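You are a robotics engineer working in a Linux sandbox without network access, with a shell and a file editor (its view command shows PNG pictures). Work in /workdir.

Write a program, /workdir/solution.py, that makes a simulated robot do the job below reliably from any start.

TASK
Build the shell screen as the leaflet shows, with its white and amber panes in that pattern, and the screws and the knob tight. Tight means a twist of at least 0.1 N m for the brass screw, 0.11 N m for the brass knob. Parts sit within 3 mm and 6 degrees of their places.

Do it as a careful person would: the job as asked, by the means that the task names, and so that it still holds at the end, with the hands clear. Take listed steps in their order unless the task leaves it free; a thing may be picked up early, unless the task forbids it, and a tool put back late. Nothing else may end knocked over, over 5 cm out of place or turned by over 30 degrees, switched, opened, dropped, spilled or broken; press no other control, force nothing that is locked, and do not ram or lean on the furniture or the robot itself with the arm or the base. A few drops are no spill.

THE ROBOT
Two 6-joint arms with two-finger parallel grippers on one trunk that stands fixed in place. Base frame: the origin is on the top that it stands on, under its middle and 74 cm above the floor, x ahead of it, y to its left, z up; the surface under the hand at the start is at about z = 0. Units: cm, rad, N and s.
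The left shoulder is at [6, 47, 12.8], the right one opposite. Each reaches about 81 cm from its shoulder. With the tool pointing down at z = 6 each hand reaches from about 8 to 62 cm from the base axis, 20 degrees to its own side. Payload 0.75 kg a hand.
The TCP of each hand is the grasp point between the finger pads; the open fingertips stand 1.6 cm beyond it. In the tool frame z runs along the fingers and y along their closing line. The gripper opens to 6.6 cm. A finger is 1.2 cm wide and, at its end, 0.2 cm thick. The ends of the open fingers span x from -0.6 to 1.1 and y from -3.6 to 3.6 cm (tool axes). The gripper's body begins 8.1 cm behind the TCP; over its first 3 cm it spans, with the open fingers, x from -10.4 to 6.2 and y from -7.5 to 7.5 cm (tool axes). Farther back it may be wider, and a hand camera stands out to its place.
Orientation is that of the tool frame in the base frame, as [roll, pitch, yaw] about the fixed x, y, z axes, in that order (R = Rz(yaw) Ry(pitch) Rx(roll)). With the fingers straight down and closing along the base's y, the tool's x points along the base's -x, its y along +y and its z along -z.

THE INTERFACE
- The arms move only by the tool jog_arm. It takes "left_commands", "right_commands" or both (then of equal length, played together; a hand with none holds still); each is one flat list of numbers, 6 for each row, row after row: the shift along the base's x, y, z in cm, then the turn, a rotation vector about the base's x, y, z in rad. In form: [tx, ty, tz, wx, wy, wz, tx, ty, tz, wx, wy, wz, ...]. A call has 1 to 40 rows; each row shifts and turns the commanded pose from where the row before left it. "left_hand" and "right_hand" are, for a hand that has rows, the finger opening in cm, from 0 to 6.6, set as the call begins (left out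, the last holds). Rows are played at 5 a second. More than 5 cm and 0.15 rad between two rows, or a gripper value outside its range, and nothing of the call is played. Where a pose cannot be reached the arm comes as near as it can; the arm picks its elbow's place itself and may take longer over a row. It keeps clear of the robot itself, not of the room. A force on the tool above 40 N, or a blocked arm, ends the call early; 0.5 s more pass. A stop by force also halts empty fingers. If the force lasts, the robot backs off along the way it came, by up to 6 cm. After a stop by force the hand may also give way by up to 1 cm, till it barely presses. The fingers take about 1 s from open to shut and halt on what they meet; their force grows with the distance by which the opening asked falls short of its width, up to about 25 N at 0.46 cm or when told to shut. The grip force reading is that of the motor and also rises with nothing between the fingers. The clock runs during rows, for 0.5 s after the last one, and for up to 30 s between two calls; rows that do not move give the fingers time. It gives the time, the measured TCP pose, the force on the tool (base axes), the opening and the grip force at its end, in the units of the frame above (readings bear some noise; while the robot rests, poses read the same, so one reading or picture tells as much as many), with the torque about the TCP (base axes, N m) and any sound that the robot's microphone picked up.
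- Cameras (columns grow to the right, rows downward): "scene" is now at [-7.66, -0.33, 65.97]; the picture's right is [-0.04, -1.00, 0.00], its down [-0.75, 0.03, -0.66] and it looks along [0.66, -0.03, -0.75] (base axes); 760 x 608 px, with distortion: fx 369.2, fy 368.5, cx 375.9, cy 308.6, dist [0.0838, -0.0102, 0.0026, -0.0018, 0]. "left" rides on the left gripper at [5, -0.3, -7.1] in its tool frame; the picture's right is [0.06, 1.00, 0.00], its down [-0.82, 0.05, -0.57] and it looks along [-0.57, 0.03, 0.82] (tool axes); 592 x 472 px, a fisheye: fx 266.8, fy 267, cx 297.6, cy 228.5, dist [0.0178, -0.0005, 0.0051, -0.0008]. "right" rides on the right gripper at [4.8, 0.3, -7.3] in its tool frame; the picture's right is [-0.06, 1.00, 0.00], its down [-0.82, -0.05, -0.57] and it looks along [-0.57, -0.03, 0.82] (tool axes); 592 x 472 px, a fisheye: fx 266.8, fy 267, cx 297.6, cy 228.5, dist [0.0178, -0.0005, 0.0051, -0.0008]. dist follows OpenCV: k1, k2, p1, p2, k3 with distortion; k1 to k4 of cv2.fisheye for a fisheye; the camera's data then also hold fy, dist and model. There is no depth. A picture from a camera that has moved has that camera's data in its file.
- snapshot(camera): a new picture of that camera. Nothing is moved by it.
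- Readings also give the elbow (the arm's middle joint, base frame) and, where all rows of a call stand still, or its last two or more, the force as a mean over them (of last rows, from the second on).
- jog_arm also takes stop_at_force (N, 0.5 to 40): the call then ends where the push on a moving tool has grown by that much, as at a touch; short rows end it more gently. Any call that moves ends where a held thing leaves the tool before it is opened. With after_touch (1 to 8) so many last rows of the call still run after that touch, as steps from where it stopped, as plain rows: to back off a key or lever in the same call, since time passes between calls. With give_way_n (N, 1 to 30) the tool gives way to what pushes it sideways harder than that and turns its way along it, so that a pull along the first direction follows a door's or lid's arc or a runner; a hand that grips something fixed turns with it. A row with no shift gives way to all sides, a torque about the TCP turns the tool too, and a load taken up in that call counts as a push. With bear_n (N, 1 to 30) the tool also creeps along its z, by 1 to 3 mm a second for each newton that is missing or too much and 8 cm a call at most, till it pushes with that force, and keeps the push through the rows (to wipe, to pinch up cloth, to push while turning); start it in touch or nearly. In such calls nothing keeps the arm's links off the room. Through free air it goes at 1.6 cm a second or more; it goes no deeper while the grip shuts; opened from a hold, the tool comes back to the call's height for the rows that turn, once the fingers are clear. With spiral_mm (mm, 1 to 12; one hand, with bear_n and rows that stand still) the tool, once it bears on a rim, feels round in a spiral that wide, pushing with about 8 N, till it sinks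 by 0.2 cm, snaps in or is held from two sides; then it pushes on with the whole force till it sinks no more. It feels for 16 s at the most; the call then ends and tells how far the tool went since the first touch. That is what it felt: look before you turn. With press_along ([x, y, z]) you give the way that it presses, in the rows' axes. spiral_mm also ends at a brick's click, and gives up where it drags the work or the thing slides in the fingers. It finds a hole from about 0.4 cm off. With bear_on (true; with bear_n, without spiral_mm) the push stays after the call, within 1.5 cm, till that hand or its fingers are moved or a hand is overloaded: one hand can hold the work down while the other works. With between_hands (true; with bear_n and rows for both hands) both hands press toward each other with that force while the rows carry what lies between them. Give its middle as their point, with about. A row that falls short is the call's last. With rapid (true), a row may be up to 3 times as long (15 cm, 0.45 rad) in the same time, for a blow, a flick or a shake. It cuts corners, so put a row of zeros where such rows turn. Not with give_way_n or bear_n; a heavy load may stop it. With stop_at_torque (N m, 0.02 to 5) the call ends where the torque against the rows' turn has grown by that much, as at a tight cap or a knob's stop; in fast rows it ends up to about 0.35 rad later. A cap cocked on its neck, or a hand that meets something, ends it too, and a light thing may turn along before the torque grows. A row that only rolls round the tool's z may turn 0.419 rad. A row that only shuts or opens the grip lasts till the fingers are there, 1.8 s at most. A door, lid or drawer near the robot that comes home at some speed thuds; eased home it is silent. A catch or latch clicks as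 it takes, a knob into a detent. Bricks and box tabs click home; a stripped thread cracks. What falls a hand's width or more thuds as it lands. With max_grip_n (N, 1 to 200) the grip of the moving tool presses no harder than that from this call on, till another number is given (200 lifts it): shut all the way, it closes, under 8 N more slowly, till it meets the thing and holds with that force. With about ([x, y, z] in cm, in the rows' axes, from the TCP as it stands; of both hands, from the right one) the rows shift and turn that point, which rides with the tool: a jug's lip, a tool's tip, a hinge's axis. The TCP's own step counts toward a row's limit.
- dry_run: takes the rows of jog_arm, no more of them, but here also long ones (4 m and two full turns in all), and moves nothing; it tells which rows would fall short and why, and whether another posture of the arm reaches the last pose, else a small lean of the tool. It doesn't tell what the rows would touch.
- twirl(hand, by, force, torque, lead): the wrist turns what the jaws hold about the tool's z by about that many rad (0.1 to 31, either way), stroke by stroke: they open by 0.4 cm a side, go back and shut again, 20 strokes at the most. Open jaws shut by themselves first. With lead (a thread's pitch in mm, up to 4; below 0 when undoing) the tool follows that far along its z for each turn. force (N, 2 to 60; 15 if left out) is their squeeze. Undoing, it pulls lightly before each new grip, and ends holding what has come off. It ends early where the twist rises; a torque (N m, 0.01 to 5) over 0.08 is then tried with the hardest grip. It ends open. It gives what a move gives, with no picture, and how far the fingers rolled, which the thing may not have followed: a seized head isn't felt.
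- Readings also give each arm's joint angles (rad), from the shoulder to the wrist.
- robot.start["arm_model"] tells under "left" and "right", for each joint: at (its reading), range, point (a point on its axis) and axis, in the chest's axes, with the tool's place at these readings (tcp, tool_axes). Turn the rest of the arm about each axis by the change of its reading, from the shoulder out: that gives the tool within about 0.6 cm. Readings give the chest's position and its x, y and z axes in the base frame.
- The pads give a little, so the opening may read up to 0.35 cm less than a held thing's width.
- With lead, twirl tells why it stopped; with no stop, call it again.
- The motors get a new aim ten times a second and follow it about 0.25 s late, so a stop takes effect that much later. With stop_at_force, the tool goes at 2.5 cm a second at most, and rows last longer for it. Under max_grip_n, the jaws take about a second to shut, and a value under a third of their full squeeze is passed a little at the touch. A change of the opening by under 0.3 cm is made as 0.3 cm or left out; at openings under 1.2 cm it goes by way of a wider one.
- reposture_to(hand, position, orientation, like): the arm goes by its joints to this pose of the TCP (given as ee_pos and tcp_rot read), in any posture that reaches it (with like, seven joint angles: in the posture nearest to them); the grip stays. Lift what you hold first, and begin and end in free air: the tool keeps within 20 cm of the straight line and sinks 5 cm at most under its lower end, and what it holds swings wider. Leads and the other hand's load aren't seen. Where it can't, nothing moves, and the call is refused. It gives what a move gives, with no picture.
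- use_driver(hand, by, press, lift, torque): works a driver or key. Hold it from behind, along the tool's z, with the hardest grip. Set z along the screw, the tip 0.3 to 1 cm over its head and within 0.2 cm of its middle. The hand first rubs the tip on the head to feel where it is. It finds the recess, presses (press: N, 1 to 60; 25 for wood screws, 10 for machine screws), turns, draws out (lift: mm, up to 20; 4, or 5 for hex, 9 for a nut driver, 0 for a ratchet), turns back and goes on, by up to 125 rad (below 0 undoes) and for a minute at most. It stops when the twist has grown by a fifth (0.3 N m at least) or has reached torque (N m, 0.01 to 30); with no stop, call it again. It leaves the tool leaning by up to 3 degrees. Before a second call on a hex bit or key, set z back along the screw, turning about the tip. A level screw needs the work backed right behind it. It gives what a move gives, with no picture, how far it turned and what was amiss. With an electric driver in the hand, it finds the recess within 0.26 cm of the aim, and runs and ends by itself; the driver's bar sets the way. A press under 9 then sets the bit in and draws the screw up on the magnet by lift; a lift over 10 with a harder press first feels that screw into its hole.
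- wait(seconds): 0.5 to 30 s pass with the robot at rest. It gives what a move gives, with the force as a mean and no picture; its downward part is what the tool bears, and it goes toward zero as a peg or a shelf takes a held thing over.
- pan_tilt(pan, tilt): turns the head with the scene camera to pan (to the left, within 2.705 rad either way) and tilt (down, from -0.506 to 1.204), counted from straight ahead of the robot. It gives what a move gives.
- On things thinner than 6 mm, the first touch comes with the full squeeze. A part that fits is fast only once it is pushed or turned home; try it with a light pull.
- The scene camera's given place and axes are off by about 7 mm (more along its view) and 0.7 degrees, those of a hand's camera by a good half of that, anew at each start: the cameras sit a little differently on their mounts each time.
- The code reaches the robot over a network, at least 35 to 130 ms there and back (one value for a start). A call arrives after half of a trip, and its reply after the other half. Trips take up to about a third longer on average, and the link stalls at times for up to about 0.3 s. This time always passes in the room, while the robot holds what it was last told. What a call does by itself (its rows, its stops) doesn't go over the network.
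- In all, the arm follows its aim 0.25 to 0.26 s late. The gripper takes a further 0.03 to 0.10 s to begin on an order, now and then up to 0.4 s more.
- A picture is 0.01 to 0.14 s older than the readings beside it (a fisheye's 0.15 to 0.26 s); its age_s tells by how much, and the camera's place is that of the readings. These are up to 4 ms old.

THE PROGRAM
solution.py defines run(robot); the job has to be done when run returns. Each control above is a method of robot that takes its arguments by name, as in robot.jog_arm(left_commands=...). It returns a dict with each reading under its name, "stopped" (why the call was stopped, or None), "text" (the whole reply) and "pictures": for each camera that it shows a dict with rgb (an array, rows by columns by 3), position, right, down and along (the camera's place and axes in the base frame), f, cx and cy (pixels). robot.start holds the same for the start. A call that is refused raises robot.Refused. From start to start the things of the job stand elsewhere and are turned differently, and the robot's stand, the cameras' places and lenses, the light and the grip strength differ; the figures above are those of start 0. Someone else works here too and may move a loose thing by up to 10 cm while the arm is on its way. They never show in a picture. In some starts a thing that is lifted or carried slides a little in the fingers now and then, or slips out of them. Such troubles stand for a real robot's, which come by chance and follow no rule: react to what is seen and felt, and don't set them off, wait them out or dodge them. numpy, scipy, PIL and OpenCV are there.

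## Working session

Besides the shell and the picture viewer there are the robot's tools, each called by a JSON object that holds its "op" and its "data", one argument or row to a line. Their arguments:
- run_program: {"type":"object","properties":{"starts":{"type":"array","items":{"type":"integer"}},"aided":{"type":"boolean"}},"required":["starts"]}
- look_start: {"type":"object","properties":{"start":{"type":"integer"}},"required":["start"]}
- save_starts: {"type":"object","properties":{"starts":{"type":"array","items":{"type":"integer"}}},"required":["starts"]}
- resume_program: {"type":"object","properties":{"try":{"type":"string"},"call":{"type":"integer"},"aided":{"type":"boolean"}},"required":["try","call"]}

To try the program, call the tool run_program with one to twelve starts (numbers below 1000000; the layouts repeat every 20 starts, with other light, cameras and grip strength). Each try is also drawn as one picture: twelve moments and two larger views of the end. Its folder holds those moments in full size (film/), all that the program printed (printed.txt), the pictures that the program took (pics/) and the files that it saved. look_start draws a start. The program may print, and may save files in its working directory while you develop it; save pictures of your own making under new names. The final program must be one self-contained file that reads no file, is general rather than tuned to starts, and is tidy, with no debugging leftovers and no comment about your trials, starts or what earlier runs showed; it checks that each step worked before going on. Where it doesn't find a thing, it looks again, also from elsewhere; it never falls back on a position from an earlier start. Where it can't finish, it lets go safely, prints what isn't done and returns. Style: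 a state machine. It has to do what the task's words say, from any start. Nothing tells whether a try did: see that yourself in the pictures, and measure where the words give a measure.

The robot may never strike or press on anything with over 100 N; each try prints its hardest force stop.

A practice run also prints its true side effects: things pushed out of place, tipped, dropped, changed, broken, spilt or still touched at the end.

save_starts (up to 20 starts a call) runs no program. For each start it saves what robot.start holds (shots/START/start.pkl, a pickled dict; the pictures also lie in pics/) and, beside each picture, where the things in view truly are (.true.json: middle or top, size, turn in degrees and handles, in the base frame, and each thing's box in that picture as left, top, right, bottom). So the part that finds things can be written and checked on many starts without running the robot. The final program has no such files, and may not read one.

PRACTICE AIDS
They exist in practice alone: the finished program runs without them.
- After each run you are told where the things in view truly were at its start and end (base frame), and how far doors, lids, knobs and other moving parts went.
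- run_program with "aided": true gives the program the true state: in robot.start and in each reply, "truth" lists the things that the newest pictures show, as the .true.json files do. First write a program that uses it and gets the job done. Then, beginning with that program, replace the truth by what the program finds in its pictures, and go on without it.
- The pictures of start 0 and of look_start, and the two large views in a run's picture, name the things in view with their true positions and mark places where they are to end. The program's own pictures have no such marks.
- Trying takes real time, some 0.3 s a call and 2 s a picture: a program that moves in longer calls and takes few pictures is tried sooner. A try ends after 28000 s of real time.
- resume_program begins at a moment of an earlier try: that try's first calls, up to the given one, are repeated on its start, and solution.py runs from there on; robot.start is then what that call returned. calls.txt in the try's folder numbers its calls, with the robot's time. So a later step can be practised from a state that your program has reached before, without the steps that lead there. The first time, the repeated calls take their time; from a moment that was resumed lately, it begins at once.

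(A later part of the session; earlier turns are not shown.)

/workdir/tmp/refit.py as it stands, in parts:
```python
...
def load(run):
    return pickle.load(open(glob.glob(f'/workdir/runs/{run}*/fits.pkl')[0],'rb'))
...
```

```bash
cd /workdir && cat src/dev.py src/x2.py src/x5.py build.py; ls; ls tries 2>/dev/null | tail
```

```text
# ============================ DEV ONLY ============================
import pickle as _pk, time as _time, traceback as _tb, base64 as _b64, zlib as _zl
np.set_printoptions(precision=2, suppress=True, linewidth=200)
_LOG = []; _TRUTH = {}; _N = [0]; _FITS = []; _T0 = _time.time()
def P(m):
    e = Rotation.from_matrix(m[:3, :3]).as_euler('xyz', degrees=True)
    return f"({m[0,3]:.2f},{m[1,3]:.2f},{m[2,3]:.2f}|{e[0]:.1f},{e[1]:.1f},{e[2]:.1f})"
def H(m): return P(m @ DOWNWARD)
def D(d): return f"[{d[0]:.2f} {d[1]:.2f} {d[2]:.2f}|{np.degrees(d[3]):.1f} {np.degrees(d[4]):.1f} {np.degrees(d[5]):.1f}]"
class _Spy:
    def __init__(s, robot): s._r = robot; s.start = robot.start; s.Refused = robot.Refused; s.last = robot.start
    def __getattr__(s, name):
        f = getattr(s._r, name)
        def call(**kw):
            r = f(**kw); _N[0] += 1
            if name != 'snapshot' and name != 'dry_run':
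                s.last = r
                extra = [l for l in r['text'].split('\n') if not l.startswith(('left', 'right', 'time_s', 'chest', 'head pan'))]
                if extra or r['stopped']: print('   #%d' % _N[0], name, 'STOP' if r['stopped'] else '', r['stopped'] or '', ' / '.join(extra)[:700])
            if r.get('truth'): _TRUTH['t'] = r['truth']
            return r
        return call
_fit0, _align0, _view0, _follow0 = fit, align_edges, View.__init__, Arm.follow
def _vinit(s, picture, camera):
    _view0(s, picture, camera); s.n = _N[0]; s.picture = picture; s.marks = []; _FITS.append(s)
View.__init__ = _vinit
def align_edges(view, edges, place, guess, covariance):
    f = _align0(view, edges, place, guess, covariance)
    view.marks.append((view.project(carry(guess, edges.points)), view.project(carry(f.pose, edges.points)), f.score))
    return f
def fit(view, shape, guess, covariance, others=()):
    f = _fit0(view, shape, guess, covariance, others)
    name = next((k for k, v in globals().items() if v is shape.pieces), None) or getattr(shape, 'name', len(shape.pieces))
    if view.fisheye or _VERB: print(f'   #{view.n} fit {name} score {f.score:.2f} at {P(f.pose)} moved {D(untwist(inverse(guess) @ f.pose))} sd {D(np.sqrt(np.diag(f.covariance)))}')
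    _LOG.append(dict(n=view.n, camera=view.camera.copy(), hidden=np.packbits(view.hidden), name=name, shape=(shape.pieces, getattr(shape, 'cover', ())), guess=guess, cov=covariance, others=[(s.pieces, getattr(s, 'cover', ()), p) for s, p in others], pose=f.pose, score=f.score))
    return f
_shape0 = Shape.__init__
def _sinit(s, pieces, cover=()): _shape0(s, pieces, cover); s.cover = cover
Shape.__init__ = _sinit
_VERB = 0
def _follow(s, path, **kw):
    try: _follow0(s, path, **kw)
    finally:
        r = s.robot.last
        print(f"   #{_N[0]} {s.side} -> {H(path[-1])} err {D(gap(s.tool, path[-1]))} F {r[s.side + '_ft_force']} w {s.width} {'T' if kw.get('touching') else ''}")
Arm.follow = _follow
def _tr(name):
    return [(t['centre'], t['yaw'], t['tilt']) for t in _TRUTH.get('t', []) if name in t['name']]
def _tz(arm):
    r = arm.robot.last
    return -Rotation.from_euler('xyz', r[arm.side + '_tcp_rot']).as_matrix()[:, 2] @ r[arm.side + '_torque']
def _after(cls, name, show):
    f = getattr(cls, name)
    def g(s, *a, **kw):
        n = _N[0]; r = f(s, *a, **kw); print(f'   #{_N[0]} {name}', show(s, a, kw, r, _N[0] - n)); return r
    setattr(cls, name, g)
def _foot(j):
    m = inverse(j.seat) @ j.arm.tool @ j.held
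    return f"foot {m[0,3]:.2f} {m[1,3]:.2f} {j.foot() - j.kind.entry:.2f} rot {np.degrees(untwist(m)[3:])} held {j.held[:3, 3]} {_tr(j.kind.name.replace('screwdriver', 'screw')) if j.kind.twist else ''}"
_after(Job, 'sight_both', lambda j, a, kw, r, n: _foot(j))
_after(Job, 'aim', lambda j, a, kw, r, n: f'{np.array(a[0])} calls {n} ' + _foot(j))
_after(Job, 'find_held', lambda j, a, kw, r, n: f'held {P(DOWNWARD @ j.held)} ' + (str(_tr('driver')) if j.kind is SCREWDRIVER else ''))
_after(Job, 'choose_berths', lambda j, a, kw, r, n: {k: P(v) for k, v in j.berths.items()})
_after(Job, 'drive', lambda j, a, kw, r, n: f'{r} ' + _foot(j))
_after(Arm, 'dip', lambda s, a, kw, r, n: f"{a[0]:.2f} {H(s.tool)} F {s.robot.last[s.side + '_ft_force']}")
_after(Arm, 'grip', lambda s, a, kw, r, n: f"{a} w {s.width} force {s.robot.last[s.side + '_grip_force']}")
_after(Arm, 'roll', lambda s, a, kw, r, n: f"{a[:2]} {kw} -> {r} at {s.joints[ROLL]:.2f} Tz {_tz(s):.3f} {H(s.tool)} w {s.width} {_tr('screw') + _tr('knob') if a[0] < 0 else ''}")
_ff0 = Arm.fit_fingers
def _ff(s, c):
    try: return _ff0(s, c)
    finally: print('   fingers', s.side, 'score %.2f' % _FITS[-1].marks[-1][2], D(untwist(inverse(s.given_mount) @ s.mount)))
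Arm.fit_fingers = _ff
def _dump():
    pics = {}
    for v in _FITS:
        pics[v.n] = dict(v.picture, rgb=cv2.imencode('.png', v.picture['rgb'])[1], marks=v.marks, camera=v.camera)
    _pk.dump((pics, _LOG), open('fits.pkl', 'wb'))
    print('calls', _N[0], 'real', round(_time.time() - _T0))
def _state(job):
    for a in job.arms.values(): a.robot = None
    r = job.robot; job.robot = job.world.robot = None
    cls = (Job, Arm, Calibration, Kinematics, Shape)
    def enc(o):
        if isinstance(o, cls): return ('obj', type(o).__name__, {k: enc(v) for k, v in vars(o).items() if not (type(o) is Calibration and k == 'arms')})
        if isinstance(o, dict): return {k: enc(v) for k, v in o.items()}
        if type(o) in (list, tuple): return type(o)(enc(v) for v in o)
        if isinstance(o, Enum): return ('enum', o.name)
        return o
    b = _pk.dumps(enc(job))
    job.robot = job.world.robot = r
    for a in job.arms.values(): a.robot = r
    return b
def _restore(b, robot):
    def dec(o):
        if type(o) is tuple and o and isinstance(o[0], str) and o[0] == 'obj':
            x = object.__new__(globals()[o[1]]); x.__dict__.update({k: dec(v) for k, v in o[2].items()}); return x
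        if type(o) is tuple and o and isinstance(o[0], str) and o[0] == 'enum': return State[o[1]]
        if isinstance(o, dict): return {k: dec(v) for k, v in o.items()}
        if type(o) in (list, tuple): return type(o)(dec(v) for v in o)
        return o
    job = dec(_pk.loads(b)); job.robot = job.world.robot = robot; job.world.arms = job.arms
    for a in job.arms.values(): a.robot = robot
    return job
_STATES = {}
def _wrap_state(name):
    f = getattr(Job, name)
    def g(job):
        if job.done >= _UNTIL: return State.DONE
        _STATES[_N[0]] = (name, _state(job))
        print(f'== #{_N[0]} t={job.robot.last["time_s"]:.0f} {name.upper()} step {job.done} {LEAFLET[min(job.done, len(LEAFLET) - 1)].kind.name} frame {P(job.world.frame)}')
        return f(job)
    setattr(Job, name, g)
for _s in State:
    if hasattr(Job, _s.name.lower()): _wrap_state(_s.name.lower())
def run(robot):
    robot = _Spy(robot)
    try:
        if _RESUME:
            _N[0], name, b = _RESUME
            job = _restore(_zl.decompress(_b64.b64decode(b)), robot)
            _after_resume(job)
            job.run(State[name.upper()])
        else: Job(robot).run()
    except Exception: _tb.print_exc(file=__import__('sys').stdout)
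    _pk.dump(_STATES, open('states.pkl', 'wb'))
    _dump()
def _after_resume(job): pass
def _tr(name):
    return [(t['centre'], t['size'], t['yaw'], t['tilt']) for t in _TRUTH.get('t', []) if name in t['name']][:1]
def _own(s, name='screw'):
    arm = s.arm
    s.world.loosen_frame(0.08, 0.008)
    s.world.sight_frame(arm.look(), s.screen, arm)
    print('   TRUTH', _tr(name))
def _after_resume(job):
    _N[0] = 687
    for a in job.arms.values(): a._read(job.robot.start); a._guess_aim()
    job.world.set_frame(pose(23.8, -2.75, 0, np.radians(-8.3)), .2, .02)
def _rep(s, tag):
    r = s.robot.last; arm = s.arm
    ax = Rotation.from_euler('xyz', r['right_tcp_rot']).as_matrix()[:, 2]
    print(tag, r['time_s'], H(arm.tool), 'Tz %.3f' % -(ax @ r['right_torque']), 'F', r['right_ft_force'], 'w', arm.width, r['right_grip_force'], 'roll', r['right_joint angles'][-1])
def _roll(s, by, step, **kw):
    arm = s.arm
    n = max(1, int(round(abs(by) / step))); ax = arm.aim[:3, 2]
    q0 = arm.joints[-1]
    r = arm._jog([np.r_[0, 0, 0, ax * by / n]] * n, **kw)
    arm.aim = arm.aim @ pose(yaw=by)
    if r['stopped']: arm._guess_aim()
    _rep(s, '  ROLL %s %s rolled %.3f' % (by, kw, arm.joints[-1] - q0))
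    return r
def _tz(s):
    r = s.robot.last
    return -Rotation.from_euler('xyz', r['right_tcp_rot']).as_matrix()[:, 2] @ r['right_torque']
LYING = pose(6.9, 0, 1.0) @ twist([0,0,0,0,-np.pi/2+.09,0])
_PD = Shape(moved(DRIVER, pose(z=-6.9)))
def _held(s, view, held, cov, tag):
    f = fit(view, _PD, s.arm.tool @ held @ pose(z=6.9), cov)
    h = inverse(s.arm.tool) @ f.pose @ pose(z=-6.9)
    print(tag, 'score %.2f' % f.score, 'tip', h[:3, 3], 'off %.1f side %.1f' % (np.degrees(np.arctan2(-h[0,2],-h[2,2])), np.degrees(h[1,2])), 'at6.9', carry(h, (0, 0, 6.9)), _tr('driver'))
    return h, f.covariance
def _fasten(s):
    arm = s.arm
    _own(s)
    arm.move(raised(arm.tool, 5))
    s.withdraw(arm)
    lying = Shape(moved(DRIVER, LYING))
    part = pose(26.6, -35.4, .4, np.radians(-9))
    grip = hand(-0.2, 0, 1.85, np.pi - 1e-3)
    s.travel(arm, raised(part @ grip, 4), width=6.6)
    part = fit(arm.look(), lying, part, spread(.3,.3,.15,.01,.01,.08)).pose
    part = pose(*part[:3, 3], heading(part))
    arm.move(raised(part @ grip, .8), step=1)
    arm.move(part @ grip, step=.6); arm.settle(part @ grip, sideways=.1, upward=.15)
    held = inverse(arm.tool) @ part @ LYING
    arm.grip(0); _rep(s, 'GRIP')
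    arm.move(raised(arm.tool, 5), step=1)
    held, _ = _held(s, arm.look(), held, spread(.1,.1,.2,.02,.05,.001), 'LIFTED')
    yaw = np.radians(146); spot = np.array([24, -26, .4])
    offs = lambda h: np.arctan2(-h[0, 2], -h[2, 2])
    def stand(held, tilt, z):
        G = carry(held, (0, 0, 6.9)); h = hand(0, 0, 0, yaw, tilt)
        return pose(*(spot + [0, 0, 6.9 + z] - h[:3, :3] @ G)) @ h
    tilt = offs(held)
    arm.move(raised(arm.tool, 6), stand(held, tilt, 3), stand(held, tilt, 1))
    arm.grip(0, max_grip_n=12); _rep(s, 'light')
    arm.move(stand(held, tilt, -.3), step=.4, touching=True); _rep(s, 'on')
    spot[:2] = (arm.tool @ held)[:2, 3]
    for k in range(6):
        goal = max(0, tilt - .5)
        arm.follow([stand(held, t, -.45) for t in np.linspace(tilt, goal, 10 if tilt else 3)], touching=True); _rep(s, 'pivot')
        tilt = goal
        guess = held @ pose(z=6.9) @ twist([0, 0, 0, 0, tilt - offs(held), 0]) @ pose(z=-6.9)
        held, _ = _held(s, arm.look(), guess, spread(.15,.05,.3,.02,.1,.001), 'PIVOT')
        print('   tip at', (arm.tool @ held)[:3, 3])
        spot[:2] = (arm.tool @ held)[:2, 3]
        if abs(offs(held)) < .015: break
    arm.grip(0, max_grip_n=200); _rep(s, 'firm')
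    arm.move(raised(arm.tool, 3), step=1)
    held, _ = _held(s, arm.look(), held, spread(.15,.05,.2,.02,.04,.001), 'UP')
    s.watch(RAIL_TOP)
    for yaw in (3.14, 1.57, 0):
        g = s.world.frame @ hand(-SCREW_HOLE, 0, 26.3, yaw - .001)
        s.travel(arm, g, height=28) if yaw > 3 else arm.move(g)
        v = arm.look()
        s.world.sight_frame(v, s.screen, arm, [(Shape(DRIVER), arm.tool @ held)])
        h, c = _held(s, v, held, spread(.15,.05,.2,.02,.04,.001), 'OWN')
        v = s.helper.look()
        s.world.sight_frame(v, s.screen, s.helper)
        arm.hide_fingers(v)
        h, c = _held(s, v, h, c + spread(.1,.1,.1,.01,.01,.001), 'SIDE %.1f' % yaw)
    held = h
    target = carry(s.world.frame, (-SCREW_HOLE, 0, RAIL_TOP + .47))
    g = s.world.frame @ hand(); g[:3, 3] = target + [0, 0, .6] - g[:3, :3] @ held[:3, 3]
    arm.move(g, step=.6)
    arm.line_up(held[:3, 3], target, .55)
    print('tip', (arm.tool @ held)[:3, 3], target, _N[0]); _rep(s, 'READY'); s.helper.look()
    _STATES['held'] = held; _STATES[_N[0]] = ('fasten', _state(s))
    r = s.robot.use_driver(hand='right', by=6, press=10, lift=4, torque=0.2); arm._read(r); arm._guess_aim()
    _rep(s, 'USED'); s.helper.look(); _held(s, arm.look(), held, spread(.15,.05,.2,.02,.04,.001), 'AFTER'); print(_tr('screw'))
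    return State.DONE
Job.fasten = _fasten
_wrap_state('fasten')
#!/usr/bin/env python3
"""build.py [-u UNTIL] [-r RUN CALL] [-x extra.py] [-f]"""
import argparse,pickle,base64,zlib,glob
p=argparse.ArgumentParser();p.add_argument('-u',type=int,default=99);p.add_argument('-r',nargs=2);p.add_argument('-x');p.add_argument('-f',action='store_true');a=p.parse_args()
rd=lambda f:open('/workdir/src/'+f).read()
s='\n\n'.join(rd(f).rstrip('\n')+'\n' for f in ['a_base.py','b_vision.py','c_arm.py','d_job.py'])
if not a.f:
    res=None
    if a.r:
        st=pickle.load(open(glob.glob(f'/workdir/runs/{a.r[0]}*/states.pkl')[0],'rb')); n,b=st[int(a.r[1])]
        res=(int(a.r[1]),n,base64.b64encode(zlib.compress(b)).decode()); print('resume at',n)
    s+=rd('dev.py')+f'_UNTIL = {a.u}\n_RESUME = {res!r}\n'+rd('x2.py')+(rd(a.x) if a.x else '')
open('/workdir/solution.py','w').write(s); compile(s,'solution.py','exec')
build.py
pics
runs
shots
solution.py
src
start0
tmp
```

```bash
cd /workdir && ls runs; grep -n "STAND_UP" runs/030*/printed.txt | head; awk '/== #753/{p=1} p' runs/030*/printed.txt | head -70 | cut -c1-260
```

```text
002_start0
003_start0
004_start0
005_start0
006_start0
006_start3
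007_start3
008_start0
009_start0
010_start0
011_start0
012_start0
013_start3
014_start0
015_start0
015_start5
016_start0
017_start7
018_start7
019_start0
020_start0
021_start0
022_start0
023_start0
024_start0
025_start0
026_start0
027_start0
028_start0
029_start0
030_start0
238:== #764 t=1502 STAND_UP step 14 screwdriver frame (24.10,-2.86,-0.02|-0.1,-0.0,-11.8)
246:STAND_UP: the screwdriver is not as it was in the fingers
252:== #775 t=1532 STAND_UP step 14 screwdriver frame (24.32,-2.92,-0.00|-0.0,-0.0,-12.0)
260:STAND_UP: the screwdriver is not as it was in the fingers
266:== #786 t=1565 STAND_UP step 14 screwdriver frame (24.32,-2.92,-0.00|-0.0,-0.0,-12.0)
274:STAND_UP: the screwdriver is not as it was in the fingers
280:== #797 t=1597 STAND_UP step 14 screwdriver frame (24.32,-2.92,-0.00|-0.0,-0.0,-12.0)
288:STAND_UP: the screwdriver is not as it was in the fingers
294:== #808 t=1629 STAND_UP step 14 screwdriver frame (24.32,-2.92,-0.00|-0.0,-0.0,-12.0)
302:STAND_UP: the screwdriver is not as it was in the fingers
== #753 t=1479 PARK step 14 screwdriver frame (24.10,-2.86,-0.02|-0.1,-0.0,-11.8)
== #753 t=1479 FIND step 14 screwdriver frame (24.10,-2.86,-0.02|-0.1,-0.0,-11.8)
   #755 right -> (26.34,-35.52,8.26|-0.0,-0.2,169.3) err [0.32 0.08 -0.03|0.6 -0.6 -0.0] F [0.7, -0.8, -0.2] w 6.32 
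   #756 fit 5 score 0.74 at (26.38,-35.41,0.22|-0.0,1.1,-9.4) moved [-0.07 0.12 -0.19|-0.1 0.9 1.3] sd [0.02 0.02 0.03|0.6 0.3 0.2]
== #756 t=1489 GRASP step 14 screwdriver frame (24.10,-2.86,-0.02|-0.1,-0.0,-11.8)
   #757 right -> (26.28,-35.39,5.07|0.0,-0.0,170.6) err [0.15 0.08 -0.17|0.1 -0.6 0.1] F [-0.9, -0.5, -0.7] w 5.31 
   #758 fit 5 score 0.62 at (26.35,-35.45,0.33|-0.0,1.3,-8.9) moved [-0.03 -0.05 0.11|-0.0 1.3 0.5] sd [0.01 0.02 0.02|0.6 0.3 0.1]
   #759 right -> (26.25,-35.44,2.98|0.0,-0.0,171.1) err [0.06 0.14 -0.08|0.3 -0.4 0.2] F [2.7, 2.6, -1.2] w 5.31 
   #760 right -> (26.25,-35.44,2.18|0.0,-0.0,171.1) err [0.14 0.02 0.14|0.2 -0.5 0.1] F [1.5, 0.2, 0.7] w 5.31 
   #761 right -> (26.25,-35.44,2.18|0.0,-0.0,171.1) err [-0.02 0.01 -0.08|-0.0 0.1 0.2] F [1.9, 1.6, -0.4] w 5.31 
   #762 grip (0,) w 3.23 force 25.4
   #763 right -> (26.21,-35.42,6.10|-0.1,-0.2,171.4) err [-0.23 -0.11 -0.22|-0.4 0.5 -0.1] F [-1.4, -1.1, -5.6] w 3.23 
   #764 fit DRIVER score 0.51 at (32.96,-36.61,4.72|-7.5,-82.0,-0.9) moved [-0.32 0.13 0.07|0.4 2.2 0.8] sd [0.03 0.01 0.01|0.1 0.2 0.8]
   #764 find_held held (-6.93,-0.13,-1.07|-5.8,-82.7,-173.8) []
== #764 t=1502 STAND_UP step 14 screwdriver frame (24.10,-2.86,-0.02|-0.1,-0.0,-11.8)
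   #765 right -> (26.35,-35.45,13.00|0.0,-0.0,124.1) err [-0.17 -0.12 -0.03|0.2 0.2 0.4] F [-2.0, 0.0, -3.4] w 3.23 
   #766 right -> (25.18,-33.96,8.08|-0.0,-65.5,124.1) err [0.09 -0.21 -0.18|-0.2 -0.5 0.1] F [-3.5, 0.0, -0.2] w 3.23 
   #767 grip (0, 12) w 3.25 force 13.1
   #768 right -> (25.18,-33.96,6.78|-0.0,-65.5,124.1) err [0.08 0.25 0.11|0.3 -0.4 0.1] F [-0.7, 2.4, 5.2] w 3.23 T
   #769 right -> (26.42,-35.29,6.98|0.0,-42.6,124.1) err [0.08 -0.06 -0.17|0.0 0.3 -0.2] F [4.9, -0.6, -3.3] w 3.23 T
   #770 fit DRIVER score 0.21 at (26.61,-35.20,-0.27|1.2,-0.2,-55.6) moved [-0.04 0.13 0.06|1.0 -0.5 -0.3] sd [0.07 0.02 0.01|0.3 0.7 0.7]
   #770 fit DRIVER score 0.25 at (26.98,-36.73,0.19|-2.7,-8.8,-54.6) moved [1.42 -0.44 0.53|-2.8 -9.1 0.5] sd [0.07 0.03 0.01|0.4 0.8 2.0]
STAND_UP: the screwdriver is not as it was in the fingers
== #770 t=1518 RECOVER step 14 screwdriver frame (24.10,-2.86,-0.02|-0.1,-0.0,-11.8)
   #771 grip (6.6,) w 6.57 force 0.1
   #772 grip (0,) w 3.23 force 24.1
   #774 right -> (15.00,-20.00,25.18|-0.0,-0.0,0.0) err [-0.19 0.03 0.03|0.4 -0.7 -0.1] F [0.7, 1.3, 0.3] w 3.23 
== #775 t=1532 PARK step 14 screwdriver frame (24.32,-2.92,-0.00|-0.0,-0.0,-12.0)
== #775 t=1532 STAND_UP step 14 screwdriver frame (24.32,-2.92,-0.00|-0.0,-0.0,-12.0)
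   #776 right -> (26.35,-35.45,13.00|0.0,-0.0,124.1) err [0.12 0.09 0.10|0.3 -0.3 -0.3] F [3.4, 1.5, 0.9] w 3.23 
   #777 right -> (25.10,-33.84,8.14|0.0,-25.4,124.1) err [-0.05 0.00 0.05|-0.0 -0.4 -0.0] F [-1.2, 0.9, -1.1] w 3.23 
   #778 grip (0, 12) w 3.23 force 13.3
   #779 right -> (25.10,-33.84,6.84|0.0,-25.4,124.1) err [0.09 0.05 -0.01|0.1 -0.1 -0.1] F [0.6, -0.2, 1.8] w 3.23 T
   #780 right -> (26.30,-35.40,6.98|0.0,-2.5,124.1) err [0.02 0.11 0.08|0.2 0.0 0.1] F [6.6, 2.4, -1.3] w 3.23 T
   #781 fit DRIVER score 0.14 at (26.55,-35.42,-0.05|1.0,0.5,-55.0) moved [0.04 0.01 0.01|0.3 0.2 -0.0] sd [0.06 0.05 0.04|0.4 0.5 0.6]
   #781 fit DRIVER score 0.14 at (26.55,-35.13,-0.12|3.1,12.0,-54.7) moved [-0.20 0.17 -0.06|2.4 11.7 -0.1] sd [0.17 0.24 0.08|1.6 1.1 1.7]
STAND_UP: the screwdriver is not as it was in the fingers
== #781 t=1551 RECOVER step 14 screwdriver frame (24.32,-2.92,-0.00|-0.0,-0.0,-12.0)
   #782 grip (6.6,) w 6.57 force 0.1
   #783 grip (0,) w 3.23 force 25.5
   #785 right -> (15.00,-20.00,26.99|-0.0,-0.0,0.0) err [-0.21 -0.12 -0.05|0.4 -0.4 -0.1] F [1.3, 2.1, 0.4] w 3.23 
== #786 t=1565 PARK step 14 screwdriver frame (24.32,-2.92,-0.00|-0.0,-0.0,-12.0)
== #786 t=1565 STAND_UP step 14 screwdriver frame (24.32,-2.92,-0.00|-0.0,-0.0,-12.0)
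   #787 right -> (26.35,-35.45,13.00|0.0,-0.0,124.1) err [-0.06 0.07 0.04|0.1 -0.5 -0.2] F [-0.7, -0.8, -3.0] w 3.23 
   #788 right -> (26.03,-35.20,8.42|0.0,-0.0,124.1) err [-0.02 0.11 -0.16|0.3 -0.2 0.0] F [1.1, 1.9, -3.5] w 3.23 
   #789 grip (0, 12) w 3.23 force 12.9
   #790 right -> (26.03,-35.20,7.12|0.0,-0.0,124.1) err [0.18 0.12 0.06|0.2 -0.1 -0.1] F [-1.9, -1.4, -3.3] w 3.23 T
   #791 right -> (26.39,-35.31,6.98|0.0,-0.0,124.1) err [-0.09 -0.08 -0.01|-0.0 0.4 -0.1] F [-1.0, 0.9, -1.7] w 3.23 T
   #792 fit DRIVER score 0.14 at (26.65,-35.70,-0.13|0.5,-0.7,-55.2) moved [0.23 0.04 0.02|0.4 -1.0 -0.0] sd [0.06 0.07 0.04|0.6 0.5 0.6]
   #792 fit DRIVER score 0.19 at (26.28,-34.93,-0.37|2.4,14.0,-55.9) moved [-0.62 0.17 -0.23|2.4 13.8 -0.9] sd [0.21 0.27 0.09|1.8 1.4 1.5]
STAND_UP: the screwdriver is not as it was in the fingers
== #792 t=1582 RECOVER step 14 screwdriver frame (24.32,-2.92,-0.00|-0.0,-0.0,-12.0)
   #793 grip (6.6,) w 6.57 force 0.1
   #794 grip (0,) w 3.23 force 24.7
   #796 right -> (15.00,-20.00,27.00|-0.0,-0.0,0.0) err [-0.05 -0.14 0.08|0.9 -0.3 -0.1] F [-1.3, -5.4, -7.2] w 3.23 
== #797 t=1597 PARK step 14 screwdriver frame (24.32,-2.92,-0.00|-0.0,-0.0,-12.0)
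== #797 t=1597 STAND_UP step 14 screwdriver frame (24.32,-2.92,-0.00|-0.0,-0.0,-12.0)
   #798 right -> (26.35,-35.45,13.00|0.0,-0.0,124.1) err [0.23 0.01 0.06|0.3 -0.6 -0.2] F [-0.1, -1.0, 0.1] w 3.23 
   #799 right -> (26.19,-35.46,8.43|0.0,-0.0,124.1) err [0.05 0.06 0.25|0.2 -0.5 -0.0] F [1.7, 1.3, 2.7] w 3.23 
   #800 grip (0, 12) w 3.23 force 12.8
   #801 right -> (26.19,-35.46,7.13|0.0,-0.0,124.1) err [-0.09 -0.07 -0.04|-0.2 -0.0 -0.2] F [-2.5, -1.5, -3.1] w 3.23 T
   #802 right -> (26.11,-35.55,6.98|0.0,-0.0,124.1) err [-0.10 -0.00 -0.06|-0.0 -0.1 -0.2] F [-2.6, -1.3, -1.1] w 3.23 T
   #803 fit DRIVER score 0.12 at (26.39,-35.87,-0.15|0.6,-0.8,-55.3) moved [0.22 0.02 0.02|0.2 -0.7 -0.0] sd [0.06 0.07 0.04|0.7 0.6 0.6]
   #803 fit DRIVER score 0.10 at (26.44,-35.69,-0.39|3.0,8.7,-55.8) moved [0.10 0.17 -0.22|2.6 8.7 -0.8] sd [0.14 0.23 0.08|1.6 1.0 1.7]
STAND_UP: the screwdriver is not as it was in the fingers
== #803 t=1615 RECOVER step 14 screwdriver frame (24.32,-2.92,-0.00|-0.0,-0.0,-12.0)
   #804 grip (6.6,) w 6.57 force 0.1
   #805 grip (0,) w 3.23 force 24.8
   #807 right -> (15.00,-20.00,27.00|-0.0,-0.0,0.0) err [-0.23 0.04 -0.17|1.0 -0.2 0.0] F [1.1, -0.7, -2.0] w 3.23 
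== #808 t=1629 PARK step 14 screwdriver frame (24.32,-2.92,-0.00|-0.0,-0.0,-12.0)
```

```bash
cd /workdir && grep -n -E "GRIP|LIFTED|light|^on|pivot|PIVOT|tip at|firm|UP|OWN|SIDE|right ->" runs/028*/printed.txt | head -70 | cut -c1-260; cat tmp/d4.py tmp/refit.py
```

```text
4:   #689 right -> (13.39,-1.59,24.37|-0.1,0.1,-68.7) err [-0.13 0.01 0.15|0.3 -0.0 0.1] F [-0.4, -5.0, -3.5] w 2.18 
5:   #690 right -> (22.00,-31.00,26.00|0.0,-0.0,34.4) err [0.15 0.04 0.05|0.4 -0.4 -0.3] F [0.3, -0.3, -2.3] w 6.59 
6:   #691 right -> (26.40,-35.37,6.25|0.0,-0.0,170.9) err [0.21 -0.04 0.32|0.2 -0.7 -0.0] F [-1.3, -1.4, -0.9] w 6.59 
8:   #693 right -> (26.34,-35.40,3.02|0.0,-0.0,170.8) err [0.16 0.18 0.12|0.1 -0.6 -0.1] F [-2.9, -2.7, 0.6] w 6.59 
9:   #694 right -> (26.34,-35.40,2.22|0.0,-0.0,170.8) err [0.21 0.09 0.00|0.2 -0.1 -0.1] F [3.6, 1.6, -0.9] w 6.59 
10:   #695 right -> (26.34,-35.40,2.22|0.0,-0.0,170.8) err [0.10 0.06 -0.03|0.0 0.1 -0.1] F [3.0, 3.1, 1.1] w 6.59 
11:   #696 right -> (26.34,-35.40,2.22|0.0,-0.0,170.8) err [0.12 0.06 -0.03|0.1 -0.1 0.3] F [1.5, 1.0, -1.5] w 6.57 
12:   #697 right -> (26.34,-35.40,2.22|0.0,-0.0,170.8) err [0.03 -0.02 -0.03|0.1 -0.1 0.2] F [3.7, 2.9, 1.5] w 6.59 
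13:GRIP 1339.7 (26.37,-35.43,2.20|-0.1,-0.0,170.8) Tz 0.029 F [-0.8, -0.7, 0.6] w 3.23 24.3 roll -2.459
14:   #699 right -> (26.37,-35.43,7.20|-0.1,-0.0,170.8) err [-0.05 -0.04 -0.12|-0.3 0.3 0.2] F [2.8, 0.8, -2.5] w 3.23 
16:LIFTED score 0.51 tip [ 6.89 -0.25  1.1 ] off 82.2 side 1.2 at6.9 [ 0.06 -0.11  0.15] [([28.6, -35.9, 6.9], [9.5, 3.6, 3.3], -6.0, 1)]
17:   #701 right -> (24.06,-26.17,8.38|0.0,-82.2,146.0) err [0.02 -0.18 -0.35|0.1 -0.5 0.6] F [-1.6, -0.5, -0.8] w 3.23 
18:light 1351.1 (24.11,-26.34,8.04|-3.1,-81.9,149.4) Tz -0.016 F [0.4, 0.3, -0.3] w 3.25 12.6 roll -2.705
19:   #703 right -> (24.06,-26.17,7.08|0.0,-82.2,146.0) err [-0.01 0.01 0.63|1.3 -0.1 -0.1] F [6.0, 2.6, 12.7] w 3.23 T
20:on 1353.5 (24.05,-26.16,7.71|-9.3,-82.7,155.1) Tz 0.025 F [6.0, 2.6, 12.7] w 3.23 12.4 roll -2.73
21:   #704 right -> (24.10,-25.85,6.99|0.0,-53.5,146.0) err [-0.23 0.12 0.54|0.8 0.4 -0.2] F [-1.5, -1.3, 9.6] w 3.25 T
22:pivot 1357.0 (23.87,-25.72,7.53|-0.7,-54.2,146.4) Tz -0.087 F [-1.5, -1.3, 9.6] w 3.25 12.5 roll -2.522
24:PIVOT score 0.19 tip [ 6.36 -0.33 -1.87] off 107.5 side 2.8 at6.9 [-0.22 -0.    0.2 ] [([24.1, -26.2, 5.2], [9.5, 3.6, 3.3], -28.0, 76)]
25:   tip at [ 28.41 -28.47   3.45]
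26:   #706 right -> (28.65,-28.63,6.94|0.0,-24.9,146.0) err [-0.05 -0.01 0.10|0.5 -0.1 -0.1] F [2.4, 1.2, 0.0] w 3.15 T
27:pivot 1360.9 (28.60,-28.64,7.04|-0.6,-25.1,146.1) Tz -0.049 F [2.4, 1.2, 0.0] w 3.15 10.0 roll -2.299
29:PIVOT score 0.28 tip [-1.41  0.05 -6.61] off -171.2 side -0.6 at6.9 [-0.36 -0.02  0.21] [([28.4, -28.6, 4.9], [9.5, 3.6, 3.3], 124.0, 101)]
30:   tip at [ 29.86 -29.71  13.58]
31:   #708 right -> (30.15,-29.93,7.06|0.0,-0.0,146.0) err [-0.09 0.14 0.19|0.6 -0.1 -0.0] F [1.7, 1.4, 0.4] w 3.15 T
32:pivot 1364.7 (30.06,-29.79,7.25|-0.5,-0.3,146.0) Tz -0.009 F [1.7, 1.4, 0.4] w 3.15 10.6 roll -1.929
34:PIVOT score 0.46 tip [ 0.09 -0.15  6.73] off 2.6 side 1.2 at6.9 [-0.22 -0.01 -0.16] [([30.4, -30.0, 5.2], [9.5, 3.6, 3.3], 4.0, 83)]
35:   tip at [ 30.34 -29.76   0.51]
36:   #710 right -> (30.52,-29.90,6.69|0.0,-0.0,146.0) err [-0.06 0.24 0.48|0.7 -0.5 0.1] F [1.3, 0.2, 0.9] w 3.04 T
37:pivot 1367.0 (30.46,-29.66,7.18|-0.9,0.0,146.1) Tz -0.010 F [1.3, 0.2, 0.9] w 3.04 11.4 roll -1.929
39:PIVOT score 0.47 tip [-0.22 -0.29  6.59] off -0.0 side 2.3 at6.9 [-0.22 -0.02 -0.3 ] [([30.7, -29.9, 5.2], [9.5, 3.6, 3.3], -4.0, 85)]
40:   tip at [ 30.59 -29.36   0.58]
41:firm 1369.4 (30.46,-29.67,7.18|-0.9,0.0,146.1) Tz -0.016 F [1.5, 3.2, 5.4] w 3.02 24.1 roll -1.929
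42:   #713 right -> (30.46,-29.67,10.18|-0.9,0.0,146.1) err [-0.16 -0.16 -0.02|0.2 0.2 -0.0] F [-2.0, 0.4, -2.8] w 3.02 
44:UP score 0.54 tip [-0.24 -0.28  6.65] off 0.1 side 2.8 at6.9 [-0.24  0.05 -0.25] [([30.5, -30.1, 8.2], [9.5, 3.6, 3.3], -3.0, 85)]
46:   #716 right -> (13.29,-1.24,26.30|0.0,0.0,171.7) err [-0.17 0.03 -0.01|0.3 0.3 -0.2] F [2.1, 13.0, 6.2] w 3.02 
49:OWN score 0.53 tip [-0.23 -0.3   6.66] off 0.2 side 3.4 at6.9 [-0.25  0.1  -0.23] [([13.5, -1.4, 24.6], [9.5, 3.6, 3.3], 19.0, 85)]
52:SIDE 3.1 score 0.69 tip [-0.1  -0.21  6.38] off 0.0 side 3.3 at6.9 [-0.1   0.19 -0.51] [([13.5, -1.4, 24.6], [9.5, 3.6, 3.3], 19.0, 85)]
53:   #719 right -> (13.26,-1.30,26.28|-0.0,0.1,81.7) err [-0.23 0.09 -0.20|0.2 0.1 0.0] F [0.5, 9.9, 4.0] w 3.02 
56:OWN score 0.53 tip [-0.24 -0.29  6.68] off 0.2 side 3.1 at6.9 [-0.26  0.08 -0.21] [([13.1, -1.8, 24.4], [9.5, 3.6, 3.3], -74.0, 85)]
59:SIDE 1.6 score 0.78 tip [-0.08 -0.21  6.41] off 0.3 side 3.0 at6.9 [-0.12  0.15 -0.48] [([13.1, -1.8, 24.4], [9.5, 3.6, 3.3], -74.0, 85)]
60:   #722 right -> (13.24,-1.32,26.27|-0.0,-0.0,-8.2) err [0.07 -0.03 0.02|-0.1 -0.3 0.0] F [0.4, -1.3, -2.9] w 3.02 
63:OWN score 0.54 tip [-0.22 -0.32  6.59] off -0.1 side 2.7 at6.9 [-0.21  0.01 -0.3 ] [([12.9, -1.7, 24.5], [9.5, 3.6, 3.3], -164.0, 85)]
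66:SIDE 0.0 score 0.62 tip [-0.1  -0.33  6.33] off -0.1 side 2.7 at6.9 [-0.08 -0.01 -0.56] [([12.9, -1.7, 24.5], [9.5, 3.6, 3.3], -164.0, 85)]
67:   #725 right -> (13.19,-0.97,25.20|-0.1,-0.1,-8.2) err [-0.01 -0.09 0.26|0.2 -0.2 0.1] F [0.0, -7.1, -6.6] w 3.02 
import sys; sys.path.insert(0,'tmp')
from refit import *
run=sys.argv[1]
pics,log=load(run); ims=[]
st=pickle.load(open(glob.glob(f'runs/{run}*/states.pkl')[0],'rb')); job=pickle.loads(list(st.values())[0][1])
mount=job[2]['arms']['right'][2]['mount']
sh=Shape(DRIVER)
for a in sys.argv[2:]:
    n,off=a.split(':'); n=int(n); off=np.radians(float(off))
    v=mkview(pics,dict(n=n,camera=mount),False)
    for hull in FINGER_HULLS:
        for side in (1,-1): v.hide((hull+[0,3.25/2,0])*[1,side,1])
    piv=twist([0,0,0,0,off+np.pi,0])
    s2=Shape(moved(DRIVER,pose(z=-7)))
    f=fit(v,s2,piv,spread(.4,.1,.5,.03,.15,.001))
    h=f.pose@pose(z=-7)
    print(n,round(f.score,2),'tip',h[:3,3],'off',np.degrees(np.arctan2(-h[0,2],-h[2,2])).round(1),'side',np.degrees(h[1,2]).round(1),'at7.4',carry(h,(0,0,7.4)),D(np.sqrt(np.diag(f.covariance))))
    e=outline(v,s2,f.pose,spacing=3)
    ims.append(draw(v,[(v.project(carry(f.pose,e.points)),(255,0,0))],v.project(carry(f.pose,(0,0,-2))),half=150,z=2,mask=False,g=1.5))
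save(ims,3)
"""offline refit helpers"""
import sys,pickle,glob,cv2,numpy as np
sys.path.insert(0,'/workdir')
src='\n'.join(open('/workdir/src/'+f).read() for f in ['a_base.py','b_vision.py','c_arm.py','d_job.py'])
exec(src,globals())
np.set_printoptions(precision=2,suppress=True,linewidth=200)
def D(d): return f"[{d[0]:.2f} {d[1]:.2f} {d[2]:.2f}|{np.degrees(d[3]):.1f} {np.degrees(d[4]):.1f} {np.degrees(d[5]):.1f}]"
def load(run):
    return pickle.load(open(glob.glob(f'/workdir/runs/{run}*/fits.pkl')[0],'rb'))
def mkview(pics,e,hidden=True):
    q=dict(pics[e['n']]); q['rgb']=cv2.imdecode(q['rgb'],1)
    v=View(q,e['camera'])
    if hidden: v.hidden=np.unpackbits(e['hidden'])[:v.hidden.size].reshape(v.hidden.shape)
    return v
def others(e): return [(Shape(a,b),p) for a,b,p in e['others']]
def draw(v,sets,centre,half=40,z=6,g=1.3,mask=True):
    im=np.clip(v.rgb,0,255); im=(255*(im/255)**(1/g))
    if mask: im=im*np.where(v.hidden[...,None],[1,.7,.7],1)+v.hidden[...,None]*np.array([40,0,0])
    im=np.clip(im,0,255).astype(np.uint8)
    x0,y0=np.round(centre).astype(int)-half
    im=cv2.warpAffine(im,np.array([[z,0,-(x0-.5)*z-.5],[0,z,-(y0-.5)*z-.5]],float),(2*half*z,2*half*z),flags=cv2.INTER_CUBIC)
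    for pts,c in sets:
        for x,y in ((pts-[x0,y0]+.5)*z-.5).round().astype(int): cv2.circle(im,(int(x),int(y)),1,c,-1)
    return np.ascontiguousarray(im[::-1,::-1] if v.fisheye else im)
def save(ims,c=3):
    H=max(i.shape[0] for i in ims);W=max(i.shape[1] for i in ims);c=min(c,len(ims))
    M=np.zeros((H*((len(ims)+c-1)//c),W*c,3),np.uint8)
    for i,im in enumerate(ims): M[i//c*H:i//c*H+im.shape[0],i%c*W:i%c*W+im.shape[1]]=im
    cv2.imwrite('/workdir/tmp/a.png',M[...,::-1])
```

```bash
cd /workdir && python3 tmp/d4.py 028 700:82 705:45 705:65 707:15 707:35 709:3 2>&1 | cut -c1-220
```

```text
700 0.44 tip [ 6.85 -0.26  1.2 ] off 81.6 side 1.4 at7.4 [-0.47 -0.09  0.12] [0.02 0.01 0.01|0.1 0.3 0.1]
705 0.59 tip [5.55 0.14 3.88] off 56.9 side -1.5 at7.4 [-0.65 -0.06 -0.16] [0.01 0.01 0.01|0.2 0.3 0.1]
705 0.6 tip [ 5.62 -0.05  3.81] off 57.7 side -0.2 at7.4 [-0.63 -0.08 -0.15] [0.01 0.01 0.01|0.1 0.3 0.1]
707 0.47 tip [ 0.87 -0.42  6.57] off 8.5 side 3.7 at7.4 [-0.23  0.05 -0.74] [0.01 0.01 0.01|0.2 0.1 0.1]
707 0.5 tip [ 0.87 -0.42  6.57] off 8.6 side 3.7 at7.4 [-0.24  0.05 -0.73] [0.01 0.01 0.01|0.2 0.1 0.1]
709 0.55 tip [-0.   -0.6   6.78] off 2.0 side 6.1 at7.4 [-0.26  0.19 -0.57] [0.01 0.01 0.02|0.3 0.1 0.1]
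```

View /workdir/tmp/a.png

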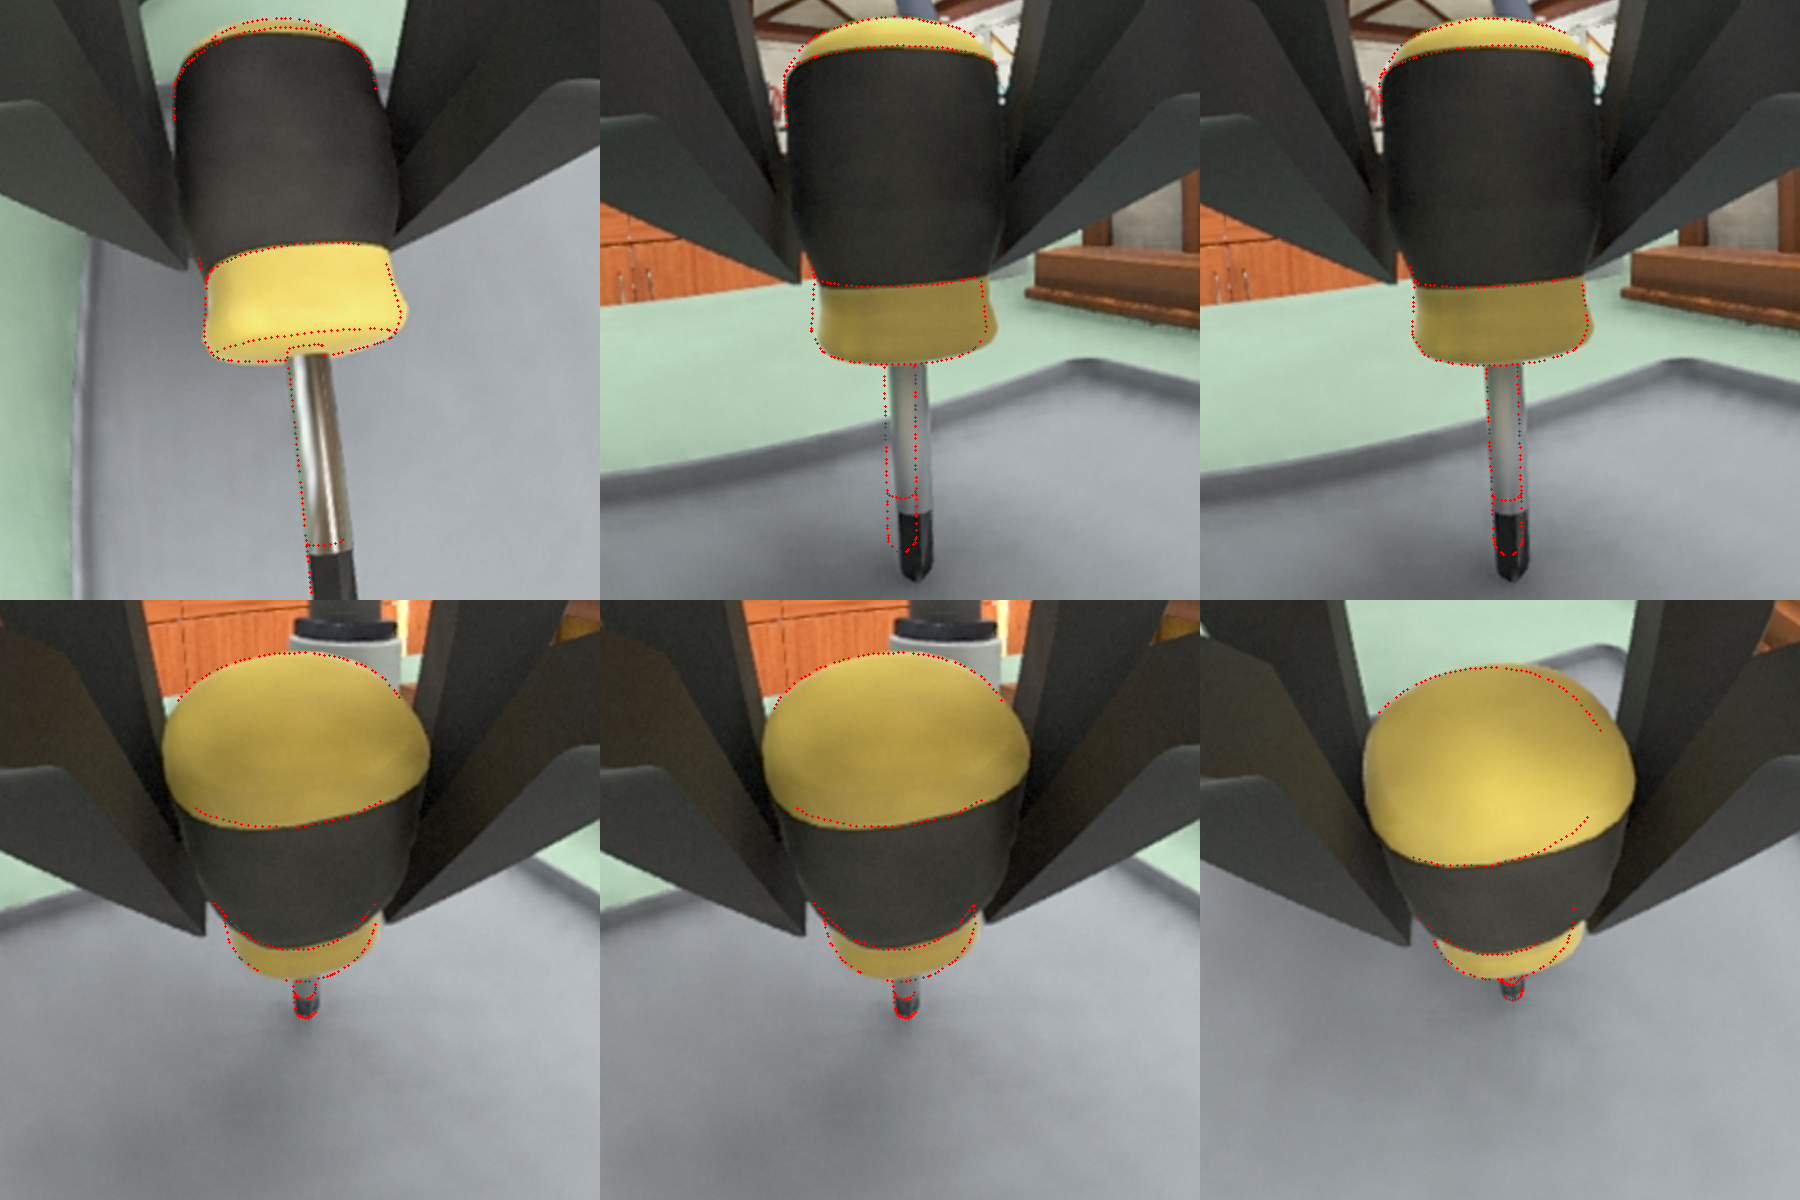

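```bash
cd /workdir && cat > tmp/lay.py <<'E'
import json,glob,numpy as np
for s in range(20):
    f=glob.glob(f'shots/{s}/pics/*scene.true.json')[0]
    t=json.load(open(f)); t=t if isinstance(t,list) else t.get('things',t)
    out=[]
    for x in t:
        c=x.get('centre') or x.get('middle')
        if c and c[1]<-12: out.append(f"{x['name'][:14]}({c[0]:.0f},{c[1]:.0f}|{x.get('yaw',0):.0f})")
    print(s,' '.join(out))
E
python3 tmp/lay.py; python3 -c "
import json,glob
print(json.dumps(json.load(open(glob.glob('shots/0/pics/*scene.true.json')[0])))[:1500])"
```

```text
0 cross bar(35,-29|-94) cross bar(30,-28|-103) cross bar(26,-27|-96) top rail(34,-22|-8) brass screw(42,-36|-98) brass screw(41,-39|-98) brass knob(42,-30|-98)
1 cross bar(36,-28|-94) cross bar(31,-27|-103) cross bar(26,-26|-96) top rail(35,-21|-8) brass screw(42,-35|-98) brass screw(42,-38|-98) brass knob(43,-29|-98)
2 cross bar(35,-22|-90) cross bar(30,-21|-99) cross bar(26,-21|-92) top rail(34,-15|-4) brass screw(42,-28|-94) brass screw(42,-32|-94) brass knob(42,-22|-94)
3 cross bar(35,-30|-90) cross bar(30,-29|-99) cross bar(25,-29|-92) top rail(33,-23|-4) brass screw(42,-36|-94) brass screw(41,-40|-94) brass knob(42,-30|-94)
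4 cross bar(35,-32|-82) cross bar(30,-33|-91) cross bar(25,-33|-84) top rail(32,-26|4) brass screw(43,-38|-86) brass screw(43,-42|-86) brass knob(42,-32|-86)
5 cross bar(36,-25|-89) cross bar(31,-24|-98) cross bar(26,-24|-91) top rail(34,-18|-3) brass screw(43,-31|-93) brass screw(43,-35|-93) brass knob(43,-25|-93)
6 cross bar(35,-30|-85) cross bar(30,-30|-94) cross bar(25,-30|-87) top rail(33,-23|1) brass screw(42,-36|-89) brass screw(42,-40|-89) brass knob(42,-30|-89)
7 cross bar(35,-31|-83) cross bar(30,-31|-92) cross bar(26,-31|-85) top rail(33,-24|3) brass screw(43,-36|-87) brass screw(43,-40|-87) brass knob(42,-30|-87)
8 cross bar(35,-28|-82) cross bar(30,-28|-91) cross bar(26,-28|-84) top rail(33,-21|4) brass screw(43,-33|-86) brass screw(44,-37|-86) brass knob(42,-27|-86)
9 cross bar(35,-35|-88) cross bar(30,-35|-97) cross bar(25,-35|-90) top rail(33,-28|-2) brass screw(42,-41|-92) brass screw(42,-45|-92) brass knob(42,-35|-92)
10 cross bar(36,-29|-91) cross bar(32,-29|-100) cross bar(27,-28|-93) top rail(35,-22|-5) brass screw(43,-36|-95) brass screw(43,-40|-95) brass knob(43,-30|-95)
11 cross bar(35,-34|-89) cross bar(30,-33|-98) cross bar(26,-33|-91) top rail(34,-27|-3) brass screw(42,-40|-93) brass screw(42,-44|-93) brass knob(42,-34|-93)
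12 cross bar(34,-32|-96) cross bar(30,-31|-105) cross bar(25,-30|-98) top rail(34,-25|-10) brass screw(41,-39|-100) brass screw(40,-43|-100) brass knob(41,-33|-100)
13 cross bar(35,-31|-81) cross bar(30,-32|-90) cross bar(25,-32|-83) top rail(32,-24|5) brass screw(43,-37|-85) brass screw(43,-40|-85) brass knob(42,-30|-85)
14 cross bar(35,-24|-94) cross bar(30,-23|-103) cross bar(25,-22|-96) top rail(34,-17|-8) brass screw(41,-31|-98) brass screw(41,-34|-98) brass knob(42,-25|-98)
15 cross bar(35,-32|-88) cross bar(30,-32|-97) cross bar(26,-32|-90) top rail(34,-25|-2) brass screw(43,-39|-92) brass screw(42,-42|-92) brass knob(42,-33|-92)
16 cross bar(35,-28|-88) cross bar(30,-28|-97) cross bar(25,-28|-90) top rail(33,-21|-2) brass screw(42,-35|-92) brass screw(42,-38|-92) brass knob(42,-28|-92)
17 cross bar(35,-30|-98) cross bar(30,-29|-107) cross bar(26,-28|-100) top rail(34,-23|-12) brass screw(41,-38|-102) brass screw(40,-42|-102) brass knob(42,-32|-102)
18 cross bar(35,-26|-97) cross bar(30,-26|-106) cross bar(26,-25|-99) top rail(34,-20|-11) brass screw(41,-34|-101) brass screw(40,-38|-101) brass knob(42,-28|-101)
19 cross bar(36,-32|-91) cross bar(31,-32|-100) cross bar(26,-31|-93) top rail(34,-25|-5) brass screw(42,-39|-95) brass screw(42,-42|-95) brass knob(42,-33|-95)
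{"time_s": 0.0, "things": [{"name": "screen frame", "centre": [34.3, 2.7, 8.4], "size": [25.0, 10.0, 16.8], "yaw": -4.0, "tilt": 0, "foot_top_z": [0.0, 16.8], "box": [324, 269, 381, 421]}, {"name": "white pane", "centre": [24.2, 33.4, 3.4], "size": [6.0, 0.2, 6.0], "yaw": -100.0, "tilt": 0, "foot_top_z": [0.4, 6.4], "box": [160, 397, 203, 415]}, {"name": "amber pane", "centre": [36.1, 31.3, 3.4], "size": [6.0, 0.2, 6.0], "yaw": -100.0, "tilt": 0, "foot_top_z": [0.4, 6.4], "box": [194, 342, 229, 359]}, {"name": "white pane", "centre": [28.2, 32.7, 3.4], "size": [6.0, 0.2, 6.0], "yaw": -100.0, "tilt": 0, "foot_top_z": [0.4, 6.4], "box": [172, 377, 213, 395]}, {"name": "amber pane", "centre": [40.0, 30.6, 3.4], "size": [6.0, 0.2, 6.0], "yaw": -100.0, "tilt": 0, "foot_top_z": [0.4, 6.4], "box": [203, 326, 238, 343]}, {"name": "white pane", "centre": [32.1, 32.0, 3.4], "size": [6.0, 0.2, 6.0], "yaw": -100.0, "tilt": 0, "foot_top_z": [0.4, 6.4], "box": [184, 359, 223, 376]}, {"name": "amber pane", "centre": [43.9, 29.9, 3.4], "size": [6.0, 0.2, 6.0], "yaw": -100.0, "tilt": 0, "foot_top_z": [0.4, 6.4], "box": [212, 311, 246, 329]}, {"name": "grooved post", "centre": [26.2, 21.9, 8.3], "size": [1.5, 1.6, 15.7], "yaw": -100.0, "tilt": 0, "foot_top_z": [0.5, 16.2], "box": [225, 351, 259, 402]}, {"name": "grooved post", "centre": [38.0, 19.8, 8.3], "size": [1.5, 1.6, 15.7], "yaw": -100.0, "tilt": 0, "foot_top_z": [0.5, 16.2], "box": [253, 298, 279, 349]}, {"name": "cross bar", "centre":
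```

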